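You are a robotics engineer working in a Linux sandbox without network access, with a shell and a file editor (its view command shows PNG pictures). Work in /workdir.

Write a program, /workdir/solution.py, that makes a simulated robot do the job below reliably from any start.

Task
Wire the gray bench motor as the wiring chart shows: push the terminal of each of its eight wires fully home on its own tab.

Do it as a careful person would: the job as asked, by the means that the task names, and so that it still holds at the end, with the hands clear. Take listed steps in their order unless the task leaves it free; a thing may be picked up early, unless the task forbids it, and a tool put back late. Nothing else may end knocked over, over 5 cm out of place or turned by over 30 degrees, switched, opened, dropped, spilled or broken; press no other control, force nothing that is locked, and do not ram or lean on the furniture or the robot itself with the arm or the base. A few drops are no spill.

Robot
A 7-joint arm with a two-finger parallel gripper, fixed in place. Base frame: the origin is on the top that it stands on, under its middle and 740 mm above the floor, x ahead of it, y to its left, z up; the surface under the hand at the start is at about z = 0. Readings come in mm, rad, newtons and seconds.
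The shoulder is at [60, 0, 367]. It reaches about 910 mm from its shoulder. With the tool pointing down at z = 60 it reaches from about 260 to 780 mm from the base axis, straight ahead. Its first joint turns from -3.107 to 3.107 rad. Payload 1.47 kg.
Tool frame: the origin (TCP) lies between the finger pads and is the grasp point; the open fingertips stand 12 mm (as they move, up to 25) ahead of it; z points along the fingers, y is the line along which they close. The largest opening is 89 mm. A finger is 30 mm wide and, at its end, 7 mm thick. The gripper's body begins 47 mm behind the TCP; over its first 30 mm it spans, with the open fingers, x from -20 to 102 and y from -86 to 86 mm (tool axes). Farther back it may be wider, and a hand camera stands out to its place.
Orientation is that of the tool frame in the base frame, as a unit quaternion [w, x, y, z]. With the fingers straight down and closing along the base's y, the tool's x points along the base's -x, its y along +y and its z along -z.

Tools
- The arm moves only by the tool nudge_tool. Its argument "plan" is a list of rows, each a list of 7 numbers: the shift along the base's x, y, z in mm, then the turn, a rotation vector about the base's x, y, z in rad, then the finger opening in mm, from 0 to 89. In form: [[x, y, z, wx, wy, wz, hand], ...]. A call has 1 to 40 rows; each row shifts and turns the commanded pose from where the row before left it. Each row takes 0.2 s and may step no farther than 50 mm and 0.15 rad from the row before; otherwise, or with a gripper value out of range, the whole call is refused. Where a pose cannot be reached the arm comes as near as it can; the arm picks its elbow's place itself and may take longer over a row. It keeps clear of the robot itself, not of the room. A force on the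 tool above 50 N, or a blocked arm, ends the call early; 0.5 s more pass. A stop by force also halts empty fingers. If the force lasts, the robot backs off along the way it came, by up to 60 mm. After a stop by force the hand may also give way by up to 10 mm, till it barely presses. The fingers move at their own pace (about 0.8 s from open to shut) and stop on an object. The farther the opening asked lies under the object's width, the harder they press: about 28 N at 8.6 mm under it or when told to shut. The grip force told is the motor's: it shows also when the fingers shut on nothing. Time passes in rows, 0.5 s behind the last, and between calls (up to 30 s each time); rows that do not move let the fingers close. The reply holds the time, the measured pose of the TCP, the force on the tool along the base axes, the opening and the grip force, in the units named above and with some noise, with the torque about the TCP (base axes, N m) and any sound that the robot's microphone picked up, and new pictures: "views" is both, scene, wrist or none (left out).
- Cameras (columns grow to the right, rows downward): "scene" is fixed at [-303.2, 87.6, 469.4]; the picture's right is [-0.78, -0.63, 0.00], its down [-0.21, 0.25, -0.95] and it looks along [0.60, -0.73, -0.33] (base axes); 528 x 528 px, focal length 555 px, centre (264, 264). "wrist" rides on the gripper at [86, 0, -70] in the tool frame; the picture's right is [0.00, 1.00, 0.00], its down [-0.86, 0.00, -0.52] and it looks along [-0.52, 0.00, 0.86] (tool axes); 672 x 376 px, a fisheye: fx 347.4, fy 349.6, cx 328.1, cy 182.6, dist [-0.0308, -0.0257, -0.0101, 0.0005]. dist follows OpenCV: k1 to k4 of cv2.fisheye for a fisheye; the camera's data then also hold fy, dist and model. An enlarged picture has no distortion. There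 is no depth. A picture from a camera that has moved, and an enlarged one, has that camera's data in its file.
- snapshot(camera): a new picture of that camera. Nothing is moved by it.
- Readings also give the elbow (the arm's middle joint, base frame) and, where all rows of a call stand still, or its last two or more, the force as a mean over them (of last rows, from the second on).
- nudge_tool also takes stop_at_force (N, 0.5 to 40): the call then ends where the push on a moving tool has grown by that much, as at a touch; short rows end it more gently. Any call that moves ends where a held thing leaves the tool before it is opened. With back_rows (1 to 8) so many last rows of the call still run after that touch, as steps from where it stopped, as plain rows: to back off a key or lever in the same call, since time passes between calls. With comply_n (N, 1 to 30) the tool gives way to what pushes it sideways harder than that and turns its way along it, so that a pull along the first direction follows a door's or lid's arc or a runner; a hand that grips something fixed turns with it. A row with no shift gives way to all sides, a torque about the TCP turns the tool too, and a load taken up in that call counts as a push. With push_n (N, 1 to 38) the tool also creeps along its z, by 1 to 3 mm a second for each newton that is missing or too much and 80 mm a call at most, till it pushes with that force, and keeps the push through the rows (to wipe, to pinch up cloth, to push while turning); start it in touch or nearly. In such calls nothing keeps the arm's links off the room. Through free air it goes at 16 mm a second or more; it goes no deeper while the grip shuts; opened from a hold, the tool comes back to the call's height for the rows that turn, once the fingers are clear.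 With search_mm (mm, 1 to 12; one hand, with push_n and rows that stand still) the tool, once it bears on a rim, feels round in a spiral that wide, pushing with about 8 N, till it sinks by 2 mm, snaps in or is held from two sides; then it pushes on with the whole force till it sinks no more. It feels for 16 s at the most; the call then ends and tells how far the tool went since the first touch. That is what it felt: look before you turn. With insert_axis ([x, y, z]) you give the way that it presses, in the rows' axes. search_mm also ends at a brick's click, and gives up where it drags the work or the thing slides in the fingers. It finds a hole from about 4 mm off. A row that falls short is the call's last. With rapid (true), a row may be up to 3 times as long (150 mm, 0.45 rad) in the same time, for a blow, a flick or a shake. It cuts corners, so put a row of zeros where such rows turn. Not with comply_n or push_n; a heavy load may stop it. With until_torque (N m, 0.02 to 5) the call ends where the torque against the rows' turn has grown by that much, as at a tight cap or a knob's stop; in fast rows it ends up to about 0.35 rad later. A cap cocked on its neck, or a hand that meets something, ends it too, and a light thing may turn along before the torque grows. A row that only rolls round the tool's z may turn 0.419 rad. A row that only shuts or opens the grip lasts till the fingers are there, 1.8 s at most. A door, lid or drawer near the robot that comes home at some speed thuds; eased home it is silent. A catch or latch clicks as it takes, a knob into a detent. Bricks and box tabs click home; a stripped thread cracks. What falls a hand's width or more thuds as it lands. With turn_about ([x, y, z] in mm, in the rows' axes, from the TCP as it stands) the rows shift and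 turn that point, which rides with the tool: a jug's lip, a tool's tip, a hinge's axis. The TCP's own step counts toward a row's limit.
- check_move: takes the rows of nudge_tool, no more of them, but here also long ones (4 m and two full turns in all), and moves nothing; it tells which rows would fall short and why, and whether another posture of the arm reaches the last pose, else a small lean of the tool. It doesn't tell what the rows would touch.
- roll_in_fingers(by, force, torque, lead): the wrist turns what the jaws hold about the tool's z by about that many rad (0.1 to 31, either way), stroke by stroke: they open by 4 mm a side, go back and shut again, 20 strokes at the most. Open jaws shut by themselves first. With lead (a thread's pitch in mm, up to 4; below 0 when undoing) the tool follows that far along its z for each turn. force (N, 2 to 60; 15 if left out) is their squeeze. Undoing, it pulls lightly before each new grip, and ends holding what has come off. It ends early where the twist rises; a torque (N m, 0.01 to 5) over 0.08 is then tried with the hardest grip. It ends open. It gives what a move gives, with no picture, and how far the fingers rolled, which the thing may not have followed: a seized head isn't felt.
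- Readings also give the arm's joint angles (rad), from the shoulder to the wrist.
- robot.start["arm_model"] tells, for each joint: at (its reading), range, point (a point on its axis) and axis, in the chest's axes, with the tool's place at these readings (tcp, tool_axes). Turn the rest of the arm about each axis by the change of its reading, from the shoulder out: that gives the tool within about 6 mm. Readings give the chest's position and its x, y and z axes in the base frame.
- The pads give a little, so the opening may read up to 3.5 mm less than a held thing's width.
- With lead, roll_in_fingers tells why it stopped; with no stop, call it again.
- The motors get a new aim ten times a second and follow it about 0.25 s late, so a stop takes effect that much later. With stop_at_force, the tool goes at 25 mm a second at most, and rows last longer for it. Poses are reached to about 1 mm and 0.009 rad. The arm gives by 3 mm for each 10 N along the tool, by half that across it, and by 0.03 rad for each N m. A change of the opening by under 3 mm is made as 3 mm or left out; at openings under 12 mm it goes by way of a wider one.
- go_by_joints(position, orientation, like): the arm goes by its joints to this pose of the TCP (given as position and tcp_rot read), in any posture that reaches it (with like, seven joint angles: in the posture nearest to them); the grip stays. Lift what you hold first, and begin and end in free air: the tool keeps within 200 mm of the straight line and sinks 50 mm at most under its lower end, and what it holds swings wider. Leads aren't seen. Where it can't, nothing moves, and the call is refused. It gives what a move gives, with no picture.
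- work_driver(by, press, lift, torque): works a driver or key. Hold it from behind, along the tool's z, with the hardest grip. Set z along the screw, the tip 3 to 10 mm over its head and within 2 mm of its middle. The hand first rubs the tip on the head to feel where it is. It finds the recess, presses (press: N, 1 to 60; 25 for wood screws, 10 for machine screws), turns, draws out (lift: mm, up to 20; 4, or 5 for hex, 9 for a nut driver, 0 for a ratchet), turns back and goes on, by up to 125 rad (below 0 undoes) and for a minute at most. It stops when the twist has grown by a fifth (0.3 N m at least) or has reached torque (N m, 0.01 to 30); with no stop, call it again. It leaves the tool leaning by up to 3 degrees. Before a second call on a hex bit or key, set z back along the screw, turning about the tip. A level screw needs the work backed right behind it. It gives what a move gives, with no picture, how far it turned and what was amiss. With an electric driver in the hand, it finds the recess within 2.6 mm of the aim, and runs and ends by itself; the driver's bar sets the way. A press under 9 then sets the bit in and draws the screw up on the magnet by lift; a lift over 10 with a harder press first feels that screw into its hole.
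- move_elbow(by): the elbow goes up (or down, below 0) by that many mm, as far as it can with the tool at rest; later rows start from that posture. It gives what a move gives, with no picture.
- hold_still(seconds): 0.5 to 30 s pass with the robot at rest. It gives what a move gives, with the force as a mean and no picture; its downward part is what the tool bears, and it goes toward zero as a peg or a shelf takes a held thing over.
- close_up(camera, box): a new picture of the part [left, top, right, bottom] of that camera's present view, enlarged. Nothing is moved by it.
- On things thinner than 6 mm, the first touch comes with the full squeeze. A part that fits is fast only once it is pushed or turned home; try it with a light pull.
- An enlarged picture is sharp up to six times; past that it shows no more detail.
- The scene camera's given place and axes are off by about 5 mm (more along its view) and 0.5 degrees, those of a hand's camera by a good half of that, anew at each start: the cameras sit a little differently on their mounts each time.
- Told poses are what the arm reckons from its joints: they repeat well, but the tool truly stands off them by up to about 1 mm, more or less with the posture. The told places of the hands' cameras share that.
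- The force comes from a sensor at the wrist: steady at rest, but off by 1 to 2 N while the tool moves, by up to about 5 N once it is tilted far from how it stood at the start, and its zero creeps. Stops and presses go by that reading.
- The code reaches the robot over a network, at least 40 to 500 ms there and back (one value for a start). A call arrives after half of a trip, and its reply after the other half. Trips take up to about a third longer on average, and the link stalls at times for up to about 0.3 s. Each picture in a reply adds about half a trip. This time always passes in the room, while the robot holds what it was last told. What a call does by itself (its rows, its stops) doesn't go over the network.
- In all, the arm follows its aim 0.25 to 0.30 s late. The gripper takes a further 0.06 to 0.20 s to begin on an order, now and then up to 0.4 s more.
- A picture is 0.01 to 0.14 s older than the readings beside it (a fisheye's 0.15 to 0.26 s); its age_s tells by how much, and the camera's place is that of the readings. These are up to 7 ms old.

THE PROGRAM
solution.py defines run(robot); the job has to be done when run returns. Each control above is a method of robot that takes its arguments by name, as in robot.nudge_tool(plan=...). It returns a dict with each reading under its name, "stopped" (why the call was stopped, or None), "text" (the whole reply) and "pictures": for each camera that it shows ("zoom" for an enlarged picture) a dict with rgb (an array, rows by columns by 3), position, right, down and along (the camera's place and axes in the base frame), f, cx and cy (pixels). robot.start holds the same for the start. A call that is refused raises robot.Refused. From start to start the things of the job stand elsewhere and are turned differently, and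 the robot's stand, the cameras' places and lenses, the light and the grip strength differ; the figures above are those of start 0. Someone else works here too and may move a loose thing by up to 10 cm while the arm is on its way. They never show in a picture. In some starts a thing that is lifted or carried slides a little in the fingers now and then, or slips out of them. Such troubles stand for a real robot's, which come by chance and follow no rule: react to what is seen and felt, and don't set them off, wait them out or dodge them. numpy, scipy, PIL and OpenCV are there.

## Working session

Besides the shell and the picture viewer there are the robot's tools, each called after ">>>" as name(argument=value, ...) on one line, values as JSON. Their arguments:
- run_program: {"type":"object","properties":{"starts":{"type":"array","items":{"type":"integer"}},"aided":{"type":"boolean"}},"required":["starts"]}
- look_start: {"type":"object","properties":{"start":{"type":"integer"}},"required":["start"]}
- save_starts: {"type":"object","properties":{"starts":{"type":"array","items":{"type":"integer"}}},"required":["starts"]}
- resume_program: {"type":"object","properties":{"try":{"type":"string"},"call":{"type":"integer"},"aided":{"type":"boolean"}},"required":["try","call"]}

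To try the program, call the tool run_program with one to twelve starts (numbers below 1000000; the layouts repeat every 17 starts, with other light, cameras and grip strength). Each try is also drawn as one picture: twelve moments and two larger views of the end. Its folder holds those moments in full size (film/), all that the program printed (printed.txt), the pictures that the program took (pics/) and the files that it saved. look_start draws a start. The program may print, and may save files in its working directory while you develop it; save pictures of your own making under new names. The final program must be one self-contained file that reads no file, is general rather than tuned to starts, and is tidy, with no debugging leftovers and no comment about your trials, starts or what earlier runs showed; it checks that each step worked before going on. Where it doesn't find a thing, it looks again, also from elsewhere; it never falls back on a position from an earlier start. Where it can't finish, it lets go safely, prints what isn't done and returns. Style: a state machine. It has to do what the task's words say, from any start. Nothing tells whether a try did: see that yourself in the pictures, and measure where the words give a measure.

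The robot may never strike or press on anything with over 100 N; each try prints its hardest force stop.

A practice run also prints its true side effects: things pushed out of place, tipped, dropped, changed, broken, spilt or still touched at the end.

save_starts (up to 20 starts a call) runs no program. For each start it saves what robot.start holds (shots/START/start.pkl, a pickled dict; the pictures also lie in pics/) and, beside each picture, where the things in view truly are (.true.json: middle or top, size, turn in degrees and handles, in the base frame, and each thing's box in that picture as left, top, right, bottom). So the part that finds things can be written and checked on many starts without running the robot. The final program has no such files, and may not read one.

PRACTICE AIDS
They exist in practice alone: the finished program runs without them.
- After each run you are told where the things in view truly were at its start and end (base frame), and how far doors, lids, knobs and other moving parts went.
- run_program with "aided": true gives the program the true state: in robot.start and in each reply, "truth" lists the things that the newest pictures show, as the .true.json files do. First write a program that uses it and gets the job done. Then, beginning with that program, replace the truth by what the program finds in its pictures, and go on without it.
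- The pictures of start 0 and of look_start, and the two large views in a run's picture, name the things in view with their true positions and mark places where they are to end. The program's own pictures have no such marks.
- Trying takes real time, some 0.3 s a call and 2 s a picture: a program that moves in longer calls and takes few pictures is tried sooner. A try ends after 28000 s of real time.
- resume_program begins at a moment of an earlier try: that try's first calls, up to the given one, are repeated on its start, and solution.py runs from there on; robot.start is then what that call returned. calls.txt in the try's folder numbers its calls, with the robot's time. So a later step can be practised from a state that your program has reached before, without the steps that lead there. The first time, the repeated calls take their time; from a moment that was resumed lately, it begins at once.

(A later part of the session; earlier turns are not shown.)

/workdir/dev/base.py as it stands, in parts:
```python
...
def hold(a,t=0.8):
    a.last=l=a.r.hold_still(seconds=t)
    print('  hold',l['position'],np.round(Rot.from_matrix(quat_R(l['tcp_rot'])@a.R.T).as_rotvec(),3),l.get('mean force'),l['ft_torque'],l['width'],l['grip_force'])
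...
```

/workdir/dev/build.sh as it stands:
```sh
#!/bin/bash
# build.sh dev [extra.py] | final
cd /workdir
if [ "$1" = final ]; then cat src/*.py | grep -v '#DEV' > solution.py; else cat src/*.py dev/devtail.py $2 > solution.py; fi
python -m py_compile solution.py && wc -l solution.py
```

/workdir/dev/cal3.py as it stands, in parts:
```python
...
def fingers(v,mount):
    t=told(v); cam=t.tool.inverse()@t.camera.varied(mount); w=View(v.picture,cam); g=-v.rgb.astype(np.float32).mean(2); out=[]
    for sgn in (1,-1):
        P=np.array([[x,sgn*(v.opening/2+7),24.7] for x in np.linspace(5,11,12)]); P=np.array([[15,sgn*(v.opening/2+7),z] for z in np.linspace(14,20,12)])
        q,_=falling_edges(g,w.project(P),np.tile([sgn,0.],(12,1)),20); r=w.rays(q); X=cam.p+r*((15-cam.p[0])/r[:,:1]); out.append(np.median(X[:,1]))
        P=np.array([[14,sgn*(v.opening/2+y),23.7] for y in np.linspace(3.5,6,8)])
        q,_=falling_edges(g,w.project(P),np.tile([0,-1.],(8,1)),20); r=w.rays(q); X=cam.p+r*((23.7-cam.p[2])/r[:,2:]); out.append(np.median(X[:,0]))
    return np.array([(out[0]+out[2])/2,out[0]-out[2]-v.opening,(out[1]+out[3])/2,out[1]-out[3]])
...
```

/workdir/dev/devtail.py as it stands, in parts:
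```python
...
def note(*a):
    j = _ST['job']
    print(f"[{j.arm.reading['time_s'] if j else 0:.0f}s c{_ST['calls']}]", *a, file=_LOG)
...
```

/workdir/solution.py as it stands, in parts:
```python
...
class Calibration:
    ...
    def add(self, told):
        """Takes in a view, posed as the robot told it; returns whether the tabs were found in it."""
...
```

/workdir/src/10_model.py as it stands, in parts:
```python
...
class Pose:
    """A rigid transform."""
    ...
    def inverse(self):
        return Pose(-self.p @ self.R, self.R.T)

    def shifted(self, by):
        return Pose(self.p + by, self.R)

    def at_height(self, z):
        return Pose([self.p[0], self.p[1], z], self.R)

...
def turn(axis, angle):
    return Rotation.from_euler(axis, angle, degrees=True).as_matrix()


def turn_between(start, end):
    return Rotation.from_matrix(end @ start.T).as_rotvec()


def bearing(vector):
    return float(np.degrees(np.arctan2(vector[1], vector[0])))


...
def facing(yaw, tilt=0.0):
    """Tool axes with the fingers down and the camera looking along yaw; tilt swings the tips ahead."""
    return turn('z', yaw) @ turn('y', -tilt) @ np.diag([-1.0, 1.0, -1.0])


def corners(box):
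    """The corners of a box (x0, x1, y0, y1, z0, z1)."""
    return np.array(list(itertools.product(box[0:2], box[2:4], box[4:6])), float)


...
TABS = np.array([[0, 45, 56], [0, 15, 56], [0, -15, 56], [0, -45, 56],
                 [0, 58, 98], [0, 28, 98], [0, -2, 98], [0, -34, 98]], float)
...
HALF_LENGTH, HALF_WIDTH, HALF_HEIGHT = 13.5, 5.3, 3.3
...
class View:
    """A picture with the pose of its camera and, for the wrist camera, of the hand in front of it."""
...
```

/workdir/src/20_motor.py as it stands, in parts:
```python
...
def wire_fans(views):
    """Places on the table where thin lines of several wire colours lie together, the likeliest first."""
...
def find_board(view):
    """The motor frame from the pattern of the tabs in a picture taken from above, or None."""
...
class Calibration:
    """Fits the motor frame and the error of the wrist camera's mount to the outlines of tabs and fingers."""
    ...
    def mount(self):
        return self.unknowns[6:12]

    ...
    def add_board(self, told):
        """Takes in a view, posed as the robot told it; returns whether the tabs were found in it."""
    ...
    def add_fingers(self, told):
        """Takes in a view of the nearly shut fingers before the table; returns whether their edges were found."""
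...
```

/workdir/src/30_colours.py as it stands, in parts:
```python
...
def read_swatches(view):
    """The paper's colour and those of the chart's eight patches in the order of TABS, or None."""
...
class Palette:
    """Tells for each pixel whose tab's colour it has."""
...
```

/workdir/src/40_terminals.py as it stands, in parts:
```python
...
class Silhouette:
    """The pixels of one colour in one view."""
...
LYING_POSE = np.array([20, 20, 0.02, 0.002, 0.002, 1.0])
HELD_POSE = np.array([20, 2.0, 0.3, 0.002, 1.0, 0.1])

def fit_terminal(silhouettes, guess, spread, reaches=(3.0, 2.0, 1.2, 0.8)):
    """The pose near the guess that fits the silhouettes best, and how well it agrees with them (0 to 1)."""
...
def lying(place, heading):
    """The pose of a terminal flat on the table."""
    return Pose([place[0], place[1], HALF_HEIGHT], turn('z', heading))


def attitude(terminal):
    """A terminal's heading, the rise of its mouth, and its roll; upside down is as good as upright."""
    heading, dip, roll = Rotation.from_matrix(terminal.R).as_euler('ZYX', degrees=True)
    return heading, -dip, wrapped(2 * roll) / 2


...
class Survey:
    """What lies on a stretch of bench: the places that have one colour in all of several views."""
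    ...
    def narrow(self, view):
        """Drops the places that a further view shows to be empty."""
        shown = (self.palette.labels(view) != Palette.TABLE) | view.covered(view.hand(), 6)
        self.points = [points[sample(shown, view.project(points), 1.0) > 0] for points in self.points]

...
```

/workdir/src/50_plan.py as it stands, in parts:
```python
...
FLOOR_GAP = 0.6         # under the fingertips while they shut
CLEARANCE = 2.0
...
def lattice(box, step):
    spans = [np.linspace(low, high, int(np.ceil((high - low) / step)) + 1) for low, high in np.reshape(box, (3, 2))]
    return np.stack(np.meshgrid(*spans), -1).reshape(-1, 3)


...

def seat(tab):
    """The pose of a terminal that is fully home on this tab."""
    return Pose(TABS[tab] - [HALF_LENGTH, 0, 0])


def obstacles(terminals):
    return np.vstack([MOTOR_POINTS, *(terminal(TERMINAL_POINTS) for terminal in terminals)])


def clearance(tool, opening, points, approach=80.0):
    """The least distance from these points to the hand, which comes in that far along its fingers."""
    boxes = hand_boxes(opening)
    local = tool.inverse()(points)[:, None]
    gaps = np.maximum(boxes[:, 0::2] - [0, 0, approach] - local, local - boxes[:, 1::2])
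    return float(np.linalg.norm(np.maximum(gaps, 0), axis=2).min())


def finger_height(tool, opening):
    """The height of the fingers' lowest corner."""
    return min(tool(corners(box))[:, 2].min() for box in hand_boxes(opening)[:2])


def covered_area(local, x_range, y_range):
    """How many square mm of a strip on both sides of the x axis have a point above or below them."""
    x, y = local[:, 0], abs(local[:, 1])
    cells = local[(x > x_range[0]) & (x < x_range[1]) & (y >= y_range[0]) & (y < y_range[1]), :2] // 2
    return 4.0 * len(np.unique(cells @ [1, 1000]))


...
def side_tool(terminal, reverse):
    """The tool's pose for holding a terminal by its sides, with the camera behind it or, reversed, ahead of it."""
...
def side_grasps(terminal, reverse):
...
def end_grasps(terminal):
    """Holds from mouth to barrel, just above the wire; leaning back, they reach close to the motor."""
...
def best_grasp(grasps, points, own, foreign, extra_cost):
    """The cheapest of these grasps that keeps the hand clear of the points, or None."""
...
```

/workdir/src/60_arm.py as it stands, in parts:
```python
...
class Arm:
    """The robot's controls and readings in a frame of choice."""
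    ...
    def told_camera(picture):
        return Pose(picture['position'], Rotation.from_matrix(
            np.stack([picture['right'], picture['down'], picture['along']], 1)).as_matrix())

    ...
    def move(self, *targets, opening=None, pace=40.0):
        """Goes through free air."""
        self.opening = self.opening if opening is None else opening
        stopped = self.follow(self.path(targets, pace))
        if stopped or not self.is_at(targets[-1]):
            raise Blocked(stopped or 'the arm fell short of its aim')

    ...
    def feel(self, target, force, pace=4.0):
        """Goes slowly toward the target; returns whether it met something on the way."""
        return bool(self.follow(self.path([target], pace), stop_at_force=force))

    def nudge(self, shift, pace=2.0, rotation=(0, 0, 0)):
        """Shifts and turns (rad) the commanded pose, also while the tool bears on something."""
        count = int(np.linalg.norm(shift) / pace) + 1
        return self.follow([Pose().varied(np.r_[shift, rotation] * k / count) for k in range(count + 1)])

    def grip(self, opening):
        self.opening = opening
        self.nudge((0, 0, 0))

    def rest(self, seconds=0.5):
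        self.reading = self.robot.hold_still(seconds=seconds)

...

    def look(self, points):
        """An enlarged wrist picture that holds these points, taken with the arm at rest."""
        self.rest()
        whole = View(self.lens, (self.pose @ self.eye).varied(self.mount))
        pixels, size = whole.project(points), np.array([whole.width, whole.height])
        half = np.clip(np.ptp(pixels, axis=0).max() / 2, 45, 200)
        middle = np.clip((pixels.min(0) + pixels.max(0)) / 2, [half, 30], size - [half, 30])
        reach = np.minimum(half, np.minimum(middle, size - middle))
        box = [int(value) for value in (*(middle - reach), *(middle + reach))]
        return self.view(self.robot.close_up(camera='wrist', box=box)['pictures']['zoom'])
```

```bash
cd /workdir && cat >> src/50_plan.py <<'E'
def resting_place(terminal, grasp, root, points, foreign, reversible):
    """Where to take the hand so that the terminal held by this grasp lies free for a hold by its sides."""
    heading = attitude(terminal)[0]
    reach = max(np.linalg.norm(terminal.p - root) + 10, 120)
    spots = []
    for place in lattice((-220, -44, -144, 144, 0, 0), 8):
        way = np.linalg.norm(place[:2] - terminal.p[:2])
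        if way > 12 and np.linalg.norm(place - root) < reach:
            near = foreign[np.linalg.norm(foreign[:, :2] - place[:2], axis=1) < 48]
            for swing in (0, 30, -30, 60, -60):
                local = lying(place, heading + swing).inverse()(near)
                cost = covered_area(local, (-30, 16), (0, 18)) + 0.2 * covered_area(local, (-38, 30), (0, 26))
                spots.append((cost + 0.6 * way + abs(swing), swing, place))
    for _, swing, place in sorted(spots, key=lambda spot: spot[0]):
        tool = lying(place, heading + swing) @ Pose(terminal.p, turn('z', heading)).inverse() @ grasp.tool
        # The wire's spring turns and shifts the terminal when it is let go.
        sprung = [lying(place + [3, 0, 0], heading + swing + error) for error in (0, -15, 15)]
        if (all(clearance(side_tool(pose, reversible), 17, points) >= CLEARANCE for pose in sprung)
                and clearance(tool, grasp.opening, points) >= CLEARANCE):
            return tool
    return None


E
cat > src/70_job.py <<'E'
# ---------------------------------------------------------------- the job

TRAVEL_HEIGHT = 450.0
BOARD = corners((-10, 0, -62, 72, 45, 108))
BENCH = corners((-236, 0, -150, 150, 0, 20))
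CHART = corners((215, 290, -190, 200, 150, 345))
BOARD_POSES = [Pose([-110, 0, 200], facing(0)), Pose([-75, -45, 120], facing(35)), Pose([-75, 55, 120], facing(-35)),
               Pose([-50, 5, 100], facing(0)), Pose([-55, 5, 90], facing(0, 25))]
FINGER_POSE = Pose([-150, 0, 200], facing(0, -20))
CHART_POSES = [Pose([-170, 0, 300], facing(0, 45)), Pose([-210, 0, 360], facing(0, 40)),
               Pose([-130, 30, 260], facing(-4, 55))]
SURVEY_POSES = [Pose([-52, -85, 220], facing(0, -25)), Pose([-52, 85, 220], facing(0, -25)),
                Pose([-195, 0, 195], facing(0, 7))]
SURVEY_SHIFTS = [(0, 0, 0), (-20, -160, 0), (-20, 160, 0), (-130, -70, 0), (-130, 90, 0), (-10, 0, 40)]
TRIES_PER_WIRE = 8
PUSH_LIMIT = 28.0


class GiveUp(Exception):
    """The job cannot be finished."""


class Job:
    """The state machine: each state is a method that returns the next one."""

    def __init__(self, robot):
        self.robot, self.arm = robot, Arm(robot)
        self.palette = self.table = self.bench = None
        self.seated = set()
        self.loose = {}             # tab: pose of its terminal, as last surveyed
        self.order = []             # tabs, those with the short wires first
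        self.tries = [0] * len(TABS)
        self.tab = self.grasp = self.rest = self.hold = None
        self.misses = 0

    def run(self):
        state = self.find_motor
        while state:
            note('==', state.__name__, self.tab)  #DEV
            state = state()

    # -- getting to know the bench

    def travel(self, place, yaw, tilt):
        """Goes high over everything on the bench, round the base, to a place in the base frame."""
        start = self.arm.pose
        first, last = bearing(start.p), bearing(place)
        radius = min(np.linalg.norm(start.p[:2]), np.linalg.norm(place[:2]), 480)
        arc = [Pose(turn('z', angle) @ [max(radius, 330), 0, TRAVEL_HEIGHT], turn('z', angle - first) @ start.R)
               for angle in np.linspace(first, last, int(abs(last - first) / 20) + 2)]
        self.arm.move(*arc, Pose([*place[:2], TRAVEL_HEIGHT], facing(yaw, tilt)), opening=89.0)

    def board_near(self, place):
        """Looks at a place from several sides for the terminal board."""
        for side in (55, -55, 0):
            eye = np.r_[place, 0] - turn('z', bearing(place) + side) @ [190, 0, 0]
            yaw = bearing(place) + (65 if side >= 0 else -65)
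            try:
                self.travel(eye - facing(yaw, -20) @ self.arm.eye.p, yaw, -20)
            except Blocked:
                continue
            frame = find_board(self.arm.look(np.r_[place, 0] + corners((-170, 170, -170, 170, 50, 50))))
            if frame:
                return frame
        return None

    def find_motor(self):
        arm, views, tried = self.arm, [], []
        home = bearing(arm.pose.p)
        for angle in (None, 0, -55, 55, -110, 110):
            if angle is not None:
                angle = float(np.clip(home + angle, -150, 150))
                self.travel(turn('z', angle) @ [400, 0, 0], angle + 75, -20)
                arm.rest()
            for camera in ('scene', 'wrist'):
                views.append(arm.view(self.robot.snapshot(camera=camera)['pictures'][camera]))
            for place in wire_fans(views):
                if all(np.linalg.norm(place - earlier) > 60 for earlier in tried):
                    tried.append(place)
                    frame = self.board_near(place)
                    if frame:
                        arm.frame = frame
                        return self.calibrate
        raise GiveUp('the motor was not found')

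    def calibrate(self):
        arm = self.arm
        calibration = Calibration(arm.frame)
        arm.move(BOARD_POSES[0].at_height(380))
        for pose in BOARD_POSES:
            arm.move(pose, pace=30)
            calibration.add_board(arm.as_told(arm.look(BOARD)))
            arm.frame, arm.mount = calibration.frame, calibration.mount
        arm.move(FINGER_POSE, opening=17.0)
        calibration.add_fingers(arm.as_told(arm.look(arm.pose(corners((-15, 15, -20, 20, -10, 25))))))
        arm.frame, arm.mount = calibration.frame, calibration.mount
        self.table = np.median(arm.look(BENCH).rgb.reshape(-1, 3), axis=0)
        return self.read_chart

    def read_chart(self):
        for pose in CHART_POSES:
            self.arm.move(pose, opening=89.0)
            chart = read_swatches(self.arm.look(CHART))
            if chart:
                self.palette = Palette(*chart, self.table)
                return self.survey
        raise GiveUp('the chart could not be read')

    # -- choosing a terminal

    @property
    def due(self):
        """The tabs that may be wired next: the lower row comes first."""
        waiting = [tab for tab in range(len(TABS)) if tab not in self.seated]
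        return [tab for tab in waiting if TABS[tab, 2] == TABS[waiting[0], 2]]

    def survey(self):
        if not self.due:
            return self.inspect
        for shift in SURVEY_SHIFTS:
            views = []
            for pose in SURVEY_POSES:
                self.arm.move(pose.shifted(shift), opening=89.0)
                views.append(self.arm.look(BENCH + [*shift[:2], 0]))
            self.bench = Survey(views, self.palette, BENCH + [*shift[:2], 0])
            found = {tab: self.bench.terminal(tab) for tab in range(len(TABS)) if tab not in self.seated}
            self.loose = {tab: pose for tab, pose in found.items() if pose}
            note('loose', {tab: (*pose.p.round().astype(int).tolist(), *np.round(attitude(pose)).astype(int).tolist()) for tab, pose in self.loose.items()})  #DEV
            self.order += sorted(set(self.loose) - set(self.order), key=lambda tab: -self.loose[tab].p[0])
            if any(tab in self.loose for tab in self.due):
                return self.choose
        raise GiveUp('a terminal was not found')

    def surroundings(self, tab):
        """What the hand must not hit, the terminal's own wire, and the other wires."""
        others = [seat(other) for other in self.seated] + [pose for other, pose in self.loose.items() if other != tab]
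        own = self.bench.points[tab]
        own = own[np.linalg.norm(own[:, :2] - self.loose[tab].p[:2], axis=1) > 17]
        return obstacles(others), own, np.vstack([wire for other, wire in enumerate(self.bench.points) if other != tab])

    def grasp_for(self, tab, to_plug):
        """The best grasp for plugging a terminal in, or for just moving it."""
        terminal = self.loose[tab]
        grasps = list(side_grasps(terminal, False))
        if is_upper(tab) or not to_plug:
            grasps += side_grasps(terminal, True)
        if not to_plug:
            grasps += end_grasps(terminal)

        def strain(grasp):
            twist = self.arm.twist(grasp.tool)
            after = twist + attitude(terminal)[0] * to_plug
            return 2 * max(abs(twist) - 165, abs(after) - 165, 0)
        return best_grasp(grasps, *self.surroundings(tab), strain)

    def plan(self, tab, to_plug):
        """Sets the grasp and, for a terminal that is only moved, its resting place; returns whether there are any."""
        self.tab, self.grasp, self.rest = tab, self.grasp_for(tab, to_plug), None
        if self.grasp and not to_plug:
            points, own, foreign = self.surroundings(tab)
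            coming = [lattice((-110, -30, y - 3, y + 3, 0, 0), 2) for _, y, z in TABS if z < TABS[tab, 2]]
            root = own[np.argmax(own[:, 0] - abs(own[:, 2] - 40))]
            self.rest = resting_place(self.loose[tab], self.grasp, root, points, np.vstack([foreign, *coming]),
                                      is_upper(tab))
            note('rest', root, self.rest and (self.rest.p, round(bearing(-self.rest.R[:, 0]))))  #DEV
        note('plan', tab, to_plug, self.grasp and (round(self.grasp.cost), self.grasp.opening, self.grasp.landing.p - self.grasp.tool.p))  #DEV
        return bool(self.grasp and (to_plug or self.rest))

    def choose(self):
        tabs = [tab for tab in self.order if tab in self.loose and self.tries[tab] < TRIES_PER_WIRE]
        for tab in tabs:
            wired_before = obstacles(seat(other) for other in range(len(TABS)) if TABS[other, 2] < TABS[tab, 2])
            room = max(clearance(side_tool(self.loose[tab], reverse), 17, wired_before)
                       for reverse in {False, is_upper(tab)})
            if room < CLEARANCE and self.plan(tab, False):
                return self.approach
        due = [tab for tab in tabs if tab in self.due]
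        grasps = [self.grasp_for(tab, True) for tab in due]
        costs = {tab: grasp.cost + 40 * rank for rank, (tab, grasp) in enumerate(zip(due, grasps)) if grasp}
        note('costs', costs)  #DEV
        if costs and self.plan(min(costs, key=costs.get), True) or any(self.plan(tab, False) for tab in due):
            return self.approach
        raise GiveUp('no way was found to take a terminal')

    # -- taking it

    def approach(self):
        """Looks at the chosen terminal from close by and plans the grasp again from that."""
        arm, tab, terminal = self.arm, self.tab, self.loose[self.tab]
        self.tries[tab] += 1
        hover = self.grasp.tool @ Pose([0, 0, -55])
        arm.move(hover.at_height(max(hover.p[2], 150)), opening=max(self.grasp.opening, 30))
        arm.move(hover, pace=20)
        view = arm.look(terminal.p + corners((-38, 38, -38, 38, 0, 0)))
        flat = terminal.p[2] < HALF_HEIGHT + 0.3 and abs(attitude(terminal)[1]) < 2
        seen, agreement = fit_terminal([Silhouette(view, self.palette, tab, terminal.p)], terminal,
                                       LYING_POSE if flat else RAISED_POSE)
        note('close look', seen.p, np.round(attitude(seen), 1), seen.p - terminal.p, round(agreement, 2))  #DEV
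        self.loose[tab] = seen
        self.bench.narrow(view)
        if agreement < 0.4 or not self.plan(tab, self.rest is None):
            return self.withdraw
        return self.pick

    def pick(self):
        arm, grasp = self.arm, self.grasp
        arm.move(grasp.landing @ Pose([0, 0, -50]), opening=grasp.opening)
        arm.move(grasp.landing @ Pose([0, 0, -10]), pace=10)
        arm.rest()
        if finger_height(grasp.tool, grasp.opening) > 2 * FLOOR_GAP or grasp.width > HALF_LENGTH:
            arm.feel(grasp.landing, 8, 2)
        else:
            if not arm.feel(grasp.landing.shifted([0, 0, 1.5]), 4, 3):
                arm.feel(grasp.landing.shifted([0, 0, -3.5]), 3, 0.5)
            arm.nudge([0, 0, FLOOR_GAP])
        note('down', arm.pose.p - grasp.landing.p)  #DEV
        if arm.pose.p[2] > grasp.tool.p[2] + 3.2:
            return self.withdraw
        if np.linalg.norm(grasp.tool.p - grasp.landing.p) > 1 and arm.feel(grasp.tool.at_height(arm.pose.p[2]), 6):
            return self.withdraw
        arm.grip(0.0 if grasp.width < HALF_LENGTH else grasp.width - 5)
        self.hold = arm.pose.inverse() @ self.loose[self.tab]
        self.hold.p[1] = 0
        if abs(arm.width - grasp.width) > 1.5:
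            arm.grip(grasp.opening)
            return self.withdraw
        return self.set_down if self.rest else self.carry

    def set_down(self):
        arm = self.arm
        lifted = arm.pose @ Pose([0, 0, -14])
        arm.move(lifted, pace=5)
        dev_look(self)  #DEV
        arm.move(self.rest.shifted([0, 0, 14]), pace=10)
        arm.feel(self.rest.shifted([0, 0, 0.4]), 4, 3)
        dev_look(self)  #DEV
        arm.grip(self.grasp.opening)
        return self.withdraw

    def withdraw(self):
        arm = self.arm
        arm.move(arm.pose @ Pose([0, 0, -30]), pace=8)
        arm.move(arm.pose @ Pose([0, 0, -90]), pace=20)
        return self.survey

    # -- plugging it in

    def check_hold(self):
        """Measures how the terminal sits in the fingers."""
        view = self.arm.look(self.arm.pose(corners((-32, 15, -18, 18, 15, 28))))
        guess = view.tool @ self.hold
        seen, agreement = fit_terminal([Silhouette(view, self.palette, self.tab, guess.p)], guess, HELD_POSE)
        measured = view.tool.inverse() @ seen
        note('hold', self.hold.p, measured.p, np.round(attitude(seen), 1), round(agreement, 2), dev_truth(self, view))  #DEV
        return measured

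    def carry(self):
        arm = self.arm
        reverse = self.hold.R[0, 0] > 0
        self.hold = Pose(self.hold.p, facing(180 * reverse).T)
        home = seat(self.tab) @ self.hold.inverse()
        height = home.p[2] + 28
        arm.move(arm.pose.shifted([0, 0, 30]), pace=10)
        self.check_hold()
        arm.move(arm.pose.at_height(height), Pose([-75, home.p[1], height], home.R), pace=22)
        arm.move(home.shifted([-24, 0, 20]), home.shifted([-16, 0, 0]), pace=12)
        self.check_hold()
        return self.push

    def push(self):
        arm = self.arm
        home = seat(self.tab) @ self.hold.inverse()
        arm.move(home.shifted([-12, 0, 0]))
        aim = home.p.copy()
        arm.nudge(aim - arm.pose.p)
        lean, snapped = np.zeros(3), False
        for _ in range(10):
            snapped = snapped or bool(arm.reading.get('heard'))
            force = arm.force
            if -force[0] > (16 if snapped else PUSH_LIMIT):
                break
            step = np.array([3.5, 0.3 * force[1], 0.2 * force[2]])
            error = turn_between(arm.pose.R, home.R)
            arm.nudge(step, 1.5, error)
            aim, lean = aim + step, lean + error
        pushed = arm.pose.p
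        arm.nudge(pushed - aim, 4, -lean)
        relaxed, zero = arm.pose.p, arm.force[0]
        arm.nudge([-3, 0, 0], 3.5)
        pull = arm.force[0] - zero
        note('pushed', snapped, pushed - home.p, relaxed - home.p, 'pull', round(pull, 1), round(arm.pose.p[0] - relaxed[0], 1))  #DEV
        arm.nudge([3, 0, 0], 3.5)
        self.seated.add(self.tab)
        return self.release

    def release(self):
        arm = self.arm
        arm.grip(16.0)
        at = arm.pose
        arm.move(at.shifted([-4, 0, 12]), pace=6)
        arm.move(at.shifted([-30, 0, 35]), at.shifted([-40, 0, 0]).at_height(190), pace=20)
        return self.survey

    def inspect(self):
        for pose in BOARD_POSES[:1]:
            self.arm.move(pose, opening=89.0)
            self.arm.look(BOARD + corners((-40, 0, 0, 0, 0, 0)))
        return None


E
python - <<'E'
p='/workdir/src/60_arm.py'; s=open(p).read()
s=s.replace('''    def look(self, points):''','''    def as_told(self, view):
        """The view in the base frame, without the correction of the camera's mount."""
        return View(view.picture, self.told_camera(view.picture), self.frame @ view.tool, view.opening)

    def look(self, points):''')
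open(p,'w').write(s)
p='/workdir/src/40_terminals.py'; s=open(p).read()
s=s.replace("HELD_POSE =","RAISED_POSE = np.array([20, 20, 0.2, 0.05, 0.05, 1.0])\nHELD_POSE =")
open(p,'w').write(s)
p='/workdir/src/50_plan.py'; s=open(p).read()
s=s.replace("def seat(tab):","def is_upper(tab):\n    return bool(TABS[tab, 2] > TABS[0, 2])\n\n\ndef seat(tab):")
open(p,'w').write(s)
E
cat >> dev/devtail.py <<'E'
_NAMES='yellow brown red orange black white blue green'.split()
def dev_truth(j, view):
    t=[t for t in (j.robot.truth or []) if t['name']==_NAMES[j.tab]+' spade terminal']
    if not t: return None
    return 'TRUE', (j.arm.frame @ view.tool).inverse()(t[0]['centre']), t[0]['tilt']
def dev_look(j):
    v=j.arm.look(j.arm.pose(corners((-32, 25, -40, 40, 15, 28)))); note('devlook', dev_truth(j, v))
E
dev/build.sh dev
```

```text
1170 solution.py
```

>>> run_program(starts=[0,4,6,9,10,15], aided=true)

```text
start 0: the program ran to its end; ended at 253 s after 152 calls; force stops 0; side effects: none; picture: runs/016_start0/film.png
truly, at the start (base frame, mm): white motor wire middle [225.0, -399.0, 12.0]; white spade terminal middle [210.0, -454.0, 3.0], turned 175.0 degrees; black motor wire middle [198.0, -386.0, 9.0]; black spade terminal middle [158.0, -458.0, 3.0], turned -179.0 degrees; green motor wire middle [160.0, -368.0, 8.0]; green spade terminal middle [70.0, -444.0, 3.0], turned 180.0 degrees; red motor wire middle [234.0, -612.0, 17.0]; red spade terminal middle [210.0, -589.0, 3.0], turned 0.0 degrees; orange motor wire middle [209.0, -605.0, 10.0]; orange spade terminal middle [176.0, -545.0, 3.0], turned -1.0 degrees; brown motor wire middle [192.0, -615.0, 8.0]; brown spade terminal middle [145.0, -538.0, 3.0], turned 6.0 degrees; blue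 motor wire middle [184.0, -657.0, 7.0]; blue spade terminal middle [123.0, -596.0, 3.0], turned 8.0 degrees; yellow motor wire middle [161.0, -667.0, 6.0]; yellow spade terminal middle [72.0, -587.0, 3.0], turned 7.0 degrees
truly, at the end (base frame, mm): white motor wire middle [242.0, -378.0, 13.0]; white spade terminal middle [183.0, -389.0, 6.0], turned 124.0 degrees; black motor wire middle [227.0, -372.0, 9.0]; black spade terminal middle [172.0, -430.0, 3.0], turned 161.0 degrees; green motor wire middle [164.0, -367.0, 8.0]; green spade terminal middle [69.0, -444.0, 3.0], turned 176.0 degrees; red motor wire middle [215.0, -549.0, 42.0]; red spade terminal middle [246.0, -521.0, 56.0], turned -90.0 degrees; orange motor wire middle [207.0, -604.0, 10.0]; orange spade terminal middle [168.0, -544.0, 3.0], turned 5.0 degrees; brown motor wire middle [192.0, -615.0, 8.0]; brown spade terminal middle [145.0, -538.0, 3.0], turned 6.0 degrees; blue motor wire middle [184.0, -657.0, 7.0]; blue spade terminal middle [123.0, -596.0, 3.0], turned 8.0 degrees; yellow motor wire middle [161.0, -667.0, 6.0]; yellow spade terminal middle [72.0, -587.0, 3.0], turned 7.0 degrees
Traceback (most recent call last):
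  File "solution.py", line 1160, in run
    (DEVMAIN if 'DEVMAIN' in globals() else Job.run)(j)
    ~~~~~~~~~~~~~~~~~~~~~~~~~~~~~~~~~~~~~~~~~~~~~~~~^^^
  File "solution.py", line 855, in run
    state = state()
  File "solution.py", line 1115, in release
    arm.move(at.shifted([-4, 0, 12]), pace=6)
    ~~~~~~~~^^^^^^^^^^^^^^^^^^^^^^^^^^^^^^^^^
  File "solution.py", line 774, in move
    raise Blocked(stopped or 'the arm fell short of its aim')
<run_path>.Blocked: the arm fell short of its aim

start 4: the program ran to its end; ended at 257 s after 148 calls; force stops 0; side effects: none; picture: runs/016_start4/film.png
truly, at the start (base frame, mm): white motor wire middle [258.0, -361.0, 12.0]; white spade terminal middle [231.0, -422.0, 3.0], turned 178.0 degrees; black motor wire middle [252.0, -317.0, 9.0]; black spade terminal middle [207.0, -370.0, 3.0], turned -173.0 degrees; green motor wire middle [226.0, -307.0, 8.0]; green spade terminal middle [159.0, -380.0, 3.0], turned 179.0 degrees; red motor wire middle [293.0, -564.0, 22.0]; red spade terminal middle [284.0, -538.0, 3.0], turned 4.0 degrees; orange motor wire middle [260.0, -549.0, 10.0]; orange spade terminal middle [227.0, -483.0, 3.0], turned -6.0 degrees; brown motor wire middle [250.0, -588.0, 8.0]; brown spade terminal middle [208.0, -535.0, 3.0], turned 2.0 degrees; blue motor wire middle [230.0, -589.0, 7.0]; blue spade terminal middle [166.0, -504.0, 3.0], turned 4.0 degrees; yellow motor wire middle [203.0, -600.0, 6.0]; yellow spade terminal middle [104.0, -506.0, 3.0], turned -2.0 degrees
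truly, at the end (base frame, mm): white motor wire middle [272.0, -338.0, 13.0]; white spade terminal middle [233.0, -380.0, 3.0], turned 164.0 degrees; black motor wire middle [252.0, -317.0, 9.0]; black spade terminal middle [207.0, -370.0, 3.0], turned -173.0 degrees; green motor wire middle [226.0, -307.0, 8.0]; green spade terminal middle [159.0, -380.0, 3.0], turned 179.0 degrees; red motor wire middle [278.0, -571.0, 17.0]; red spade terminal middle [238.0, -579.0, 6.0], turned 8.0 degrees; orange motor wire middle [262.0, -549.0, 9.0]; orange spade terminal middle [227.0, -482.0, 3.0], turned -3.0 degrees; brown motor wire middle [252.0, -586.0, 8.0]; brown spade terminal middle [207.0, -531.0, 3.0], turned 2.0 degrees; blue motor wire middle [233.0, -587.0, 6.0]; blue spade terminal middle [166.0, -505.0, 3.0], turned 5.0 degrees; yellow motor wire middle [208.0, -597.0, 5.0]; yellow spade terminal middle [104.0, -506.0, 3.0], turned -1.0 degrees
Traceback (most recent call last):
  File "solution.py", line 1160, in run
    (DEVMAIN if 'DEVMAIN' in globals() else Job.run)(j)
    ~~~~~~~~~~~~~~~~~~~~~~~~~~~~~~~~~~~~~~~~~~~~~~~~^^^
  File "solution.py", line 855, in run
    state = state()
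  File "solution.py", line 1022, in pick
    arm.move(grasp.landing @ Pose([0, 0, -50]), opening=grasp.opening)
    ~~~~~~~~^^^^^^^^^^^^^^^^^^^^^^^^^^^^^^^^^^^^^^^^^^^^^^^^^^^^^^^^^^
  File "solution.py", line 774, in move
    raise Blocked(stopped or 'the arm fell short of its aim')
<run_path>.Blocked: the arm fell short of its aim

start 6: the program ran to its end; ended at 805 s after 520 calls; force stops 0; side effects: none; picture: runs/016_start6/film.png
truly, at the start (base frame, mm): white motor wire middle [325.0, -380.0, 12.0]; white spade terminal middle [305.0, -408.0, 3.0], turned -175.0 degrees; black motor wire middle [312.0, -386.0, 10.0]; black spade terminal middle [279.0, -466.0, 3.0], turned 174.0 degrees; green motor wire middle [269.0, -366.0, 8.0]; green spade terminal middle [175.0, -440.0, 3.0], turned -174.0 degrees; red motor wire middle [327.0, -598.0, 14.0]; red spade terminal middle [312.0, -559.0, 3.0], turned 6.0 degrees; orange motor wire middle [317.0, -627.0, 10.0]; orange spade terminal middle [282.0, -598.0, 3.0], turned -2.0 degrees; brown motor wire middle [307.0, -624.0, 8.0]; brown spade terminal middle [280.0, -552.0, 3.0], turned -5.0 degrees; blue motor wire middle [284.0, -630.0, 7.0]; blue spade terminal middle [232.0, -538.0, 3.0], turned 2.0 degrees; yellow motor wire middle [254.0, -642.0, 6.0]; yellow spade terminal middle [163.0, -539.0, 3.0], turned -3.0 degrees
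truly, at the end (base frame, mm): white motor wire middle [310.0, -450.0, 66.0]; white spade terminal middle [346.0, -478.0, 98.0], turned -90.0 degrees; black motor wire middle [307.0, -422.0, 39.0]; black spade terminal middle [346.0, -448.0, 98.0], turned -90.0 degrees; green motor wire middle [302.0, -456.0, 33.0]; green spade terminal middle [346.0, -540.0, 98.0], turned -90.0 degrees; red motor wire middle [317.0, -549.0, 38.0]; red spade terminal middle [346.0, -521.0, 56.0], turned -89.0 degrees; orange motor wire middle [308.0, -573.0, 29.0]; orange spade terminal middle [346.0, -551.0, 56.0], turned -90.0 degrees; brown motor wire middle [318.0, -537.0, 38.0]; brown spade terminal middle [346.0, -491.0, 56.0], turned -90.0 degrees; blue motor wire middle [276.0, -560.0, 15.0]; blue spade terminal middle [316.0, -482.0, 11.0], turned -78.0 degrees; yellow motor wire middle [280.0, -542.0, 22.0]; yellow spade terminal middle [345.0, -462.0, 56.0], turned -84.0 degrees

start 9: the program ran to its end; ended at 35 s after 30 calls; force stops 0; side effects: none; picture: runs/016_start9/film.png
truly, at the start (base frame, mm): white motor wire middle [335.0, -434.0, 13.0]; white spade terminal middle [325.0, -474.0, 3.0], turned 179.0 degrees; black motor wire middle [310.0, -411.0, 9.0]; black spade terminal middle [267.0, -456.0, 3.0], turned -175.0 degrees; green motor wire middle [280.0, -394.0, 8.0]; green spade terminal middle [195.0, -451.0, 3.0], turned 178.0 degrees; red motor wire middle [320.0, -630.0, 13.0]; red spade terminal middle [325.0, -583.0, 3.0], turned -8.0 degrees; orange motor wire middle [312.0, -670.0, 10.0]; orange spade terminal middle [274.0, -632.0, 3.0], turned 0.0 degrees; brown motor wire middle [296.0, -667.0, 9.0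]; brown spade terminal middle [244.0, -591.0, 3.0], turned -5.0 degrees; blue motor wire middle [285.0, -703.0, 7.0]; blue spade terminal middle [235.0, -635.0, 3.0], turned -2.0 degrees; yellow motor wire middle [256.0, -719.0, 6.0]; yellow spade terminal middle [154.0, -646.0, 3.0], turned -5.0 degrees
truly, at the end (base frame, mm): white motor wire middle [335.0, -434.0, 13.0]; white spade terminal middle [325.0, -474.0, 3.0], turned 179.0 degrees; black motor wire middle [310.0, -411.0, 9.0]; black spade terminal middle [267.0, -456.0, 3.0], turned -175.0 degrees; green motor wire middle [280.0, -394.0, 8.0]; green spade terminal middle [195.0, -451.0, 3.0], turned 178.0 degrees; red motor wire middle [320.0, -630.0, 13.0]; red spade terminal middle [325.0, -583.0, 3.0], turned -8.0 degrees; orange motor wire middle [312.0, -670.0, 10.0]; orange spade terminal middle [274.0, -632.0, 3.0], turned 0.0 degrees; brown motor wire middle [296.0, -667.0, 9.0]; brown spade terminal middle [244.0, -591.0, 3.0], turned -5.0 degrees; blue motor wire middle [285.0, -703.0, 7.0]; blue spade terminal middle [235.0, -635.0, 3.0], turned -2.0 degrees; yellow motor wire middle [256.0, -719.0, 6.0]; yellow spade terminal middle [154.0, -646.0, 3.0], turned -5.0 degrees
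Traceback (most recent call last):
  File "solution.py", line 1160, in run
    (DEVMAIN if 'DEVMAIN' in globals() else Job.run)(j)
    ~~~~~~~~~~~~~~~~~~~~~~~~~~~~~~~~~~~~~~~~~~~~~~~~^^^
  File "solution.py", line 855, in run
    state = state()
  File "solution.py", line 938, in survey
    self.arm.move(pose.shifted(shift), opening=89.0)
    ~~~~~~~~~~~~~^^^^^^^^^^^^^^^^^^^^^^^^^^^^^^^^^^^
  File "solution.py", line 774, in move
    raise Blocked(stopped or 'the arm fell short of its aim')
<run_path>.Blocked: the arm fell short of its aim

start 10: the program ran to its end; ended at 102 s after 68 calls; force stops 0; side effects: none; picture: runs/016_start10/film.png
truly, at the start (base frame, mm): white motor wire middle [313.0, 222.0, 12.0]; white spade terminal middle [374.0, 225.0, 3.0], turned -88.0 degrees; black motor wire middle [294.0, 192.0, 9.0]; black spade terminal middle [373.0, 151.0, 3.0], turned -86.0 degrees; green motor wire middle [272.0, 158.0, 8.0]; green spade terminal middle [351.0, 71.0, 3.0], turned -86.0 degrees; red motor wire middle [487.0, 217.0, 13.0]; red spade terminal middle [440.0, 204.0, 3.0], turned 94.0 degrees; orange motor wire middle [504.0, 204.0, 10.0]; orange spade terminal middle [446.0, 171.0, 3.0], turned 85.0 degrees; brown motor wire middle [522.0, 192.0, 8.0]; brown spade terminal middle [453.0, 143.0, 3.0], turned 87.0 degrees; blue motor wire middle [554.0, 179.0, 7.0]; blue spade terminal middle [491.0, 115.0, 3.0], turned 94.0 degrees; yellow motor wire middle [541.0, 150.0, 7.0]; yellow spade terminal middle [436.0, 71.0, 3.0], turned 88.0 degrees
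truly, at the end (base frame, mm): white motor wire middle [291.0, 218.0, 16.0]; white spade terminal middle [339.0, 177.0, 3.0], turned -117.0 degrees; black motor wire middle [294.0, 192.0, 9.0]; black spade terminal middle [373.0, 151.0, 3.0], turned -86.0 degrees; green motor wire middle [272.0, 158.0, 7.0]; green spade terminal middle [351.0, 71.0, 3.0], turned -86.0 degrees; red motor wire middle [487.0, 217.0, 13.0]; red spade terminal middle [440.0, 204.0, 3.0], turned 94.0 degrees; orange motor wire middle [504.0, 204.0, 10.0]; orange spade terminal middle [446.0, 171.0, 3.0], turned 85.0 degrees; brown motor wire middle [522.0, 192.0, 8.0]; brown spade terminal middle [453.0, 143.0, 3.0], turned 87.0 degrees; blue motor wire middle [554.0, 179.0, 7.0]; blue spade terminal middle [491.0, 115.0, 3.0], turned 94.0 degrees; yellow motor wire middle [541.0, 150.0, 7.0]; yellow spade terminal middle [436.0, 71.0, 3.0], turned 88.0 degrees
t call last):
  File "solution.py", line 1160, in run
    (DEVMAIN if 'DEVMAIN' in globals() else Job.run)(j)
    ~~~~~~~~~~~~~~~~~~~~~~~~~~~~~~~~~~~~~~~~~~~~~~~~^^^
  File "solution.py", line 855, in run
    state = state()
  File "solution.py", line 1007, in approach
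    arm.move(hover.at_height(max(hover.p[2], 150)), opening=max(self.grasp.opening, 30))
    ~~~~~~~~^^^^^^^^^^^^^^^^^^^^^^^^^^^^^^^^^^^^^^^^^^^^^^^^^^^^^^^^^^^^^^^^^^^^^^^^^^^^
  File "solution.py", line 774, in move
    raise Blocked(stopped or 'the arm fell short of its aim')
<run_path>.Blocked: the arm fell short of its aim

start 15: the program ran to its end; ended at 818 s after 525 calls; force stops 0; side effects: none; picture: runs/016_start15/film.png
truly, at the start (base frame, mm): white motor wire middle [319.0, -406.0, 12.0]; white spade terminal middle [313.0, -465.0, 3.0], turned -174.0 degrees; black motor wire middle [291.0, -382.0, 9.0]; black spade terminal middle [239.0, -449.0, 3.0], turned -178.0 degrees; green motor wire middle [266.0, -374.0, 7.0]; green spade terminal middle [191.0, -461.0, 3.0], turned -175.0 degrees; red motor wire middle [341.0, -612.0, 21.0]; red spade terminal middle [335.0, -584.0, 3.0], turned 0.0 degrees; orange motor wire middle [314.0, -611.0, 10.0]; orange spade terminal middle [280.0, -557.0, 3.0], turned 5.0 degrees; brown motor wire middle [294.0, -618.0, 8.0]; brown spade terminal middle [249.0, -544.0, 3.0], turned 0.0 degrees; blue motor wire middle [280.0, -655.0, 7.0]; blue spade terminal middle [222.0, -593.0, 3.0], turned 3.0 degrees; yellow motor wire middle [253.0, -637.0, 7.0]; yellow spade terminal middle [183.0, -527.0, 3.0], turned 2.0 degrees
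truly, at the end (base frame, mm): white motor wire middle [324.0, -389.0, 12.0]; white spade terminal middle [280.0, -430.0, 3.0], turned 152.0 degrees; black motor wire middle [300.0, -379.0, 9.0]; black spade terminal middle [240.0, -445.0, 3.0], turned 169.0 degrees; green motor wire middle [271.0, -374.0, 7.0]; green spade terminal middle [191.0, -461.0, 3.0], turned -178.0 degrees; red motor wire middle [313.0, -575.0, 12.0]; red spade terminal middle [304.0, -529.0, 6.0], turned -18.0 degrees; orange motor wire middle [310.0, -580.0, 28.0]; orange spade terminal middle [346.0, -551.0, 56.0], turned -89.0 degrees; brown motor wire middle [318.0, -618.0, 18.0]; brown spade terminal middle [393.0, -661.0, 3.0], turned 91.0 degrees; blue motor wire middle [284.0, -654.0, 6.0]; blue spade terminal middle [222.0, -593.0, 3.0], turned 6.0 degrees; yellow motor wire middle [285.0, -548.0, 15.0]; yellow spade terminal middle [346.0, -461.0, 56.0], turned -90.0 degrees
Traceback (most recent call last):
  File "solution.py", line 1160, in run
    (DEVMAIN if 'DEVMAIN' in globals() else Job.run)(j)
    ~~~~~~~~~~~~~~~~~~~~~~~~~~~~~~~~~~~~~~~~~~~~~~~~^^^
  File "solution.py", line 855, in run
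    state = state()
  File "solution.py", line 998, in choose
    raise GiveUp('no way was found to take a terminal')
<run_path>.GiveUp: no way was found to take a terminal
```

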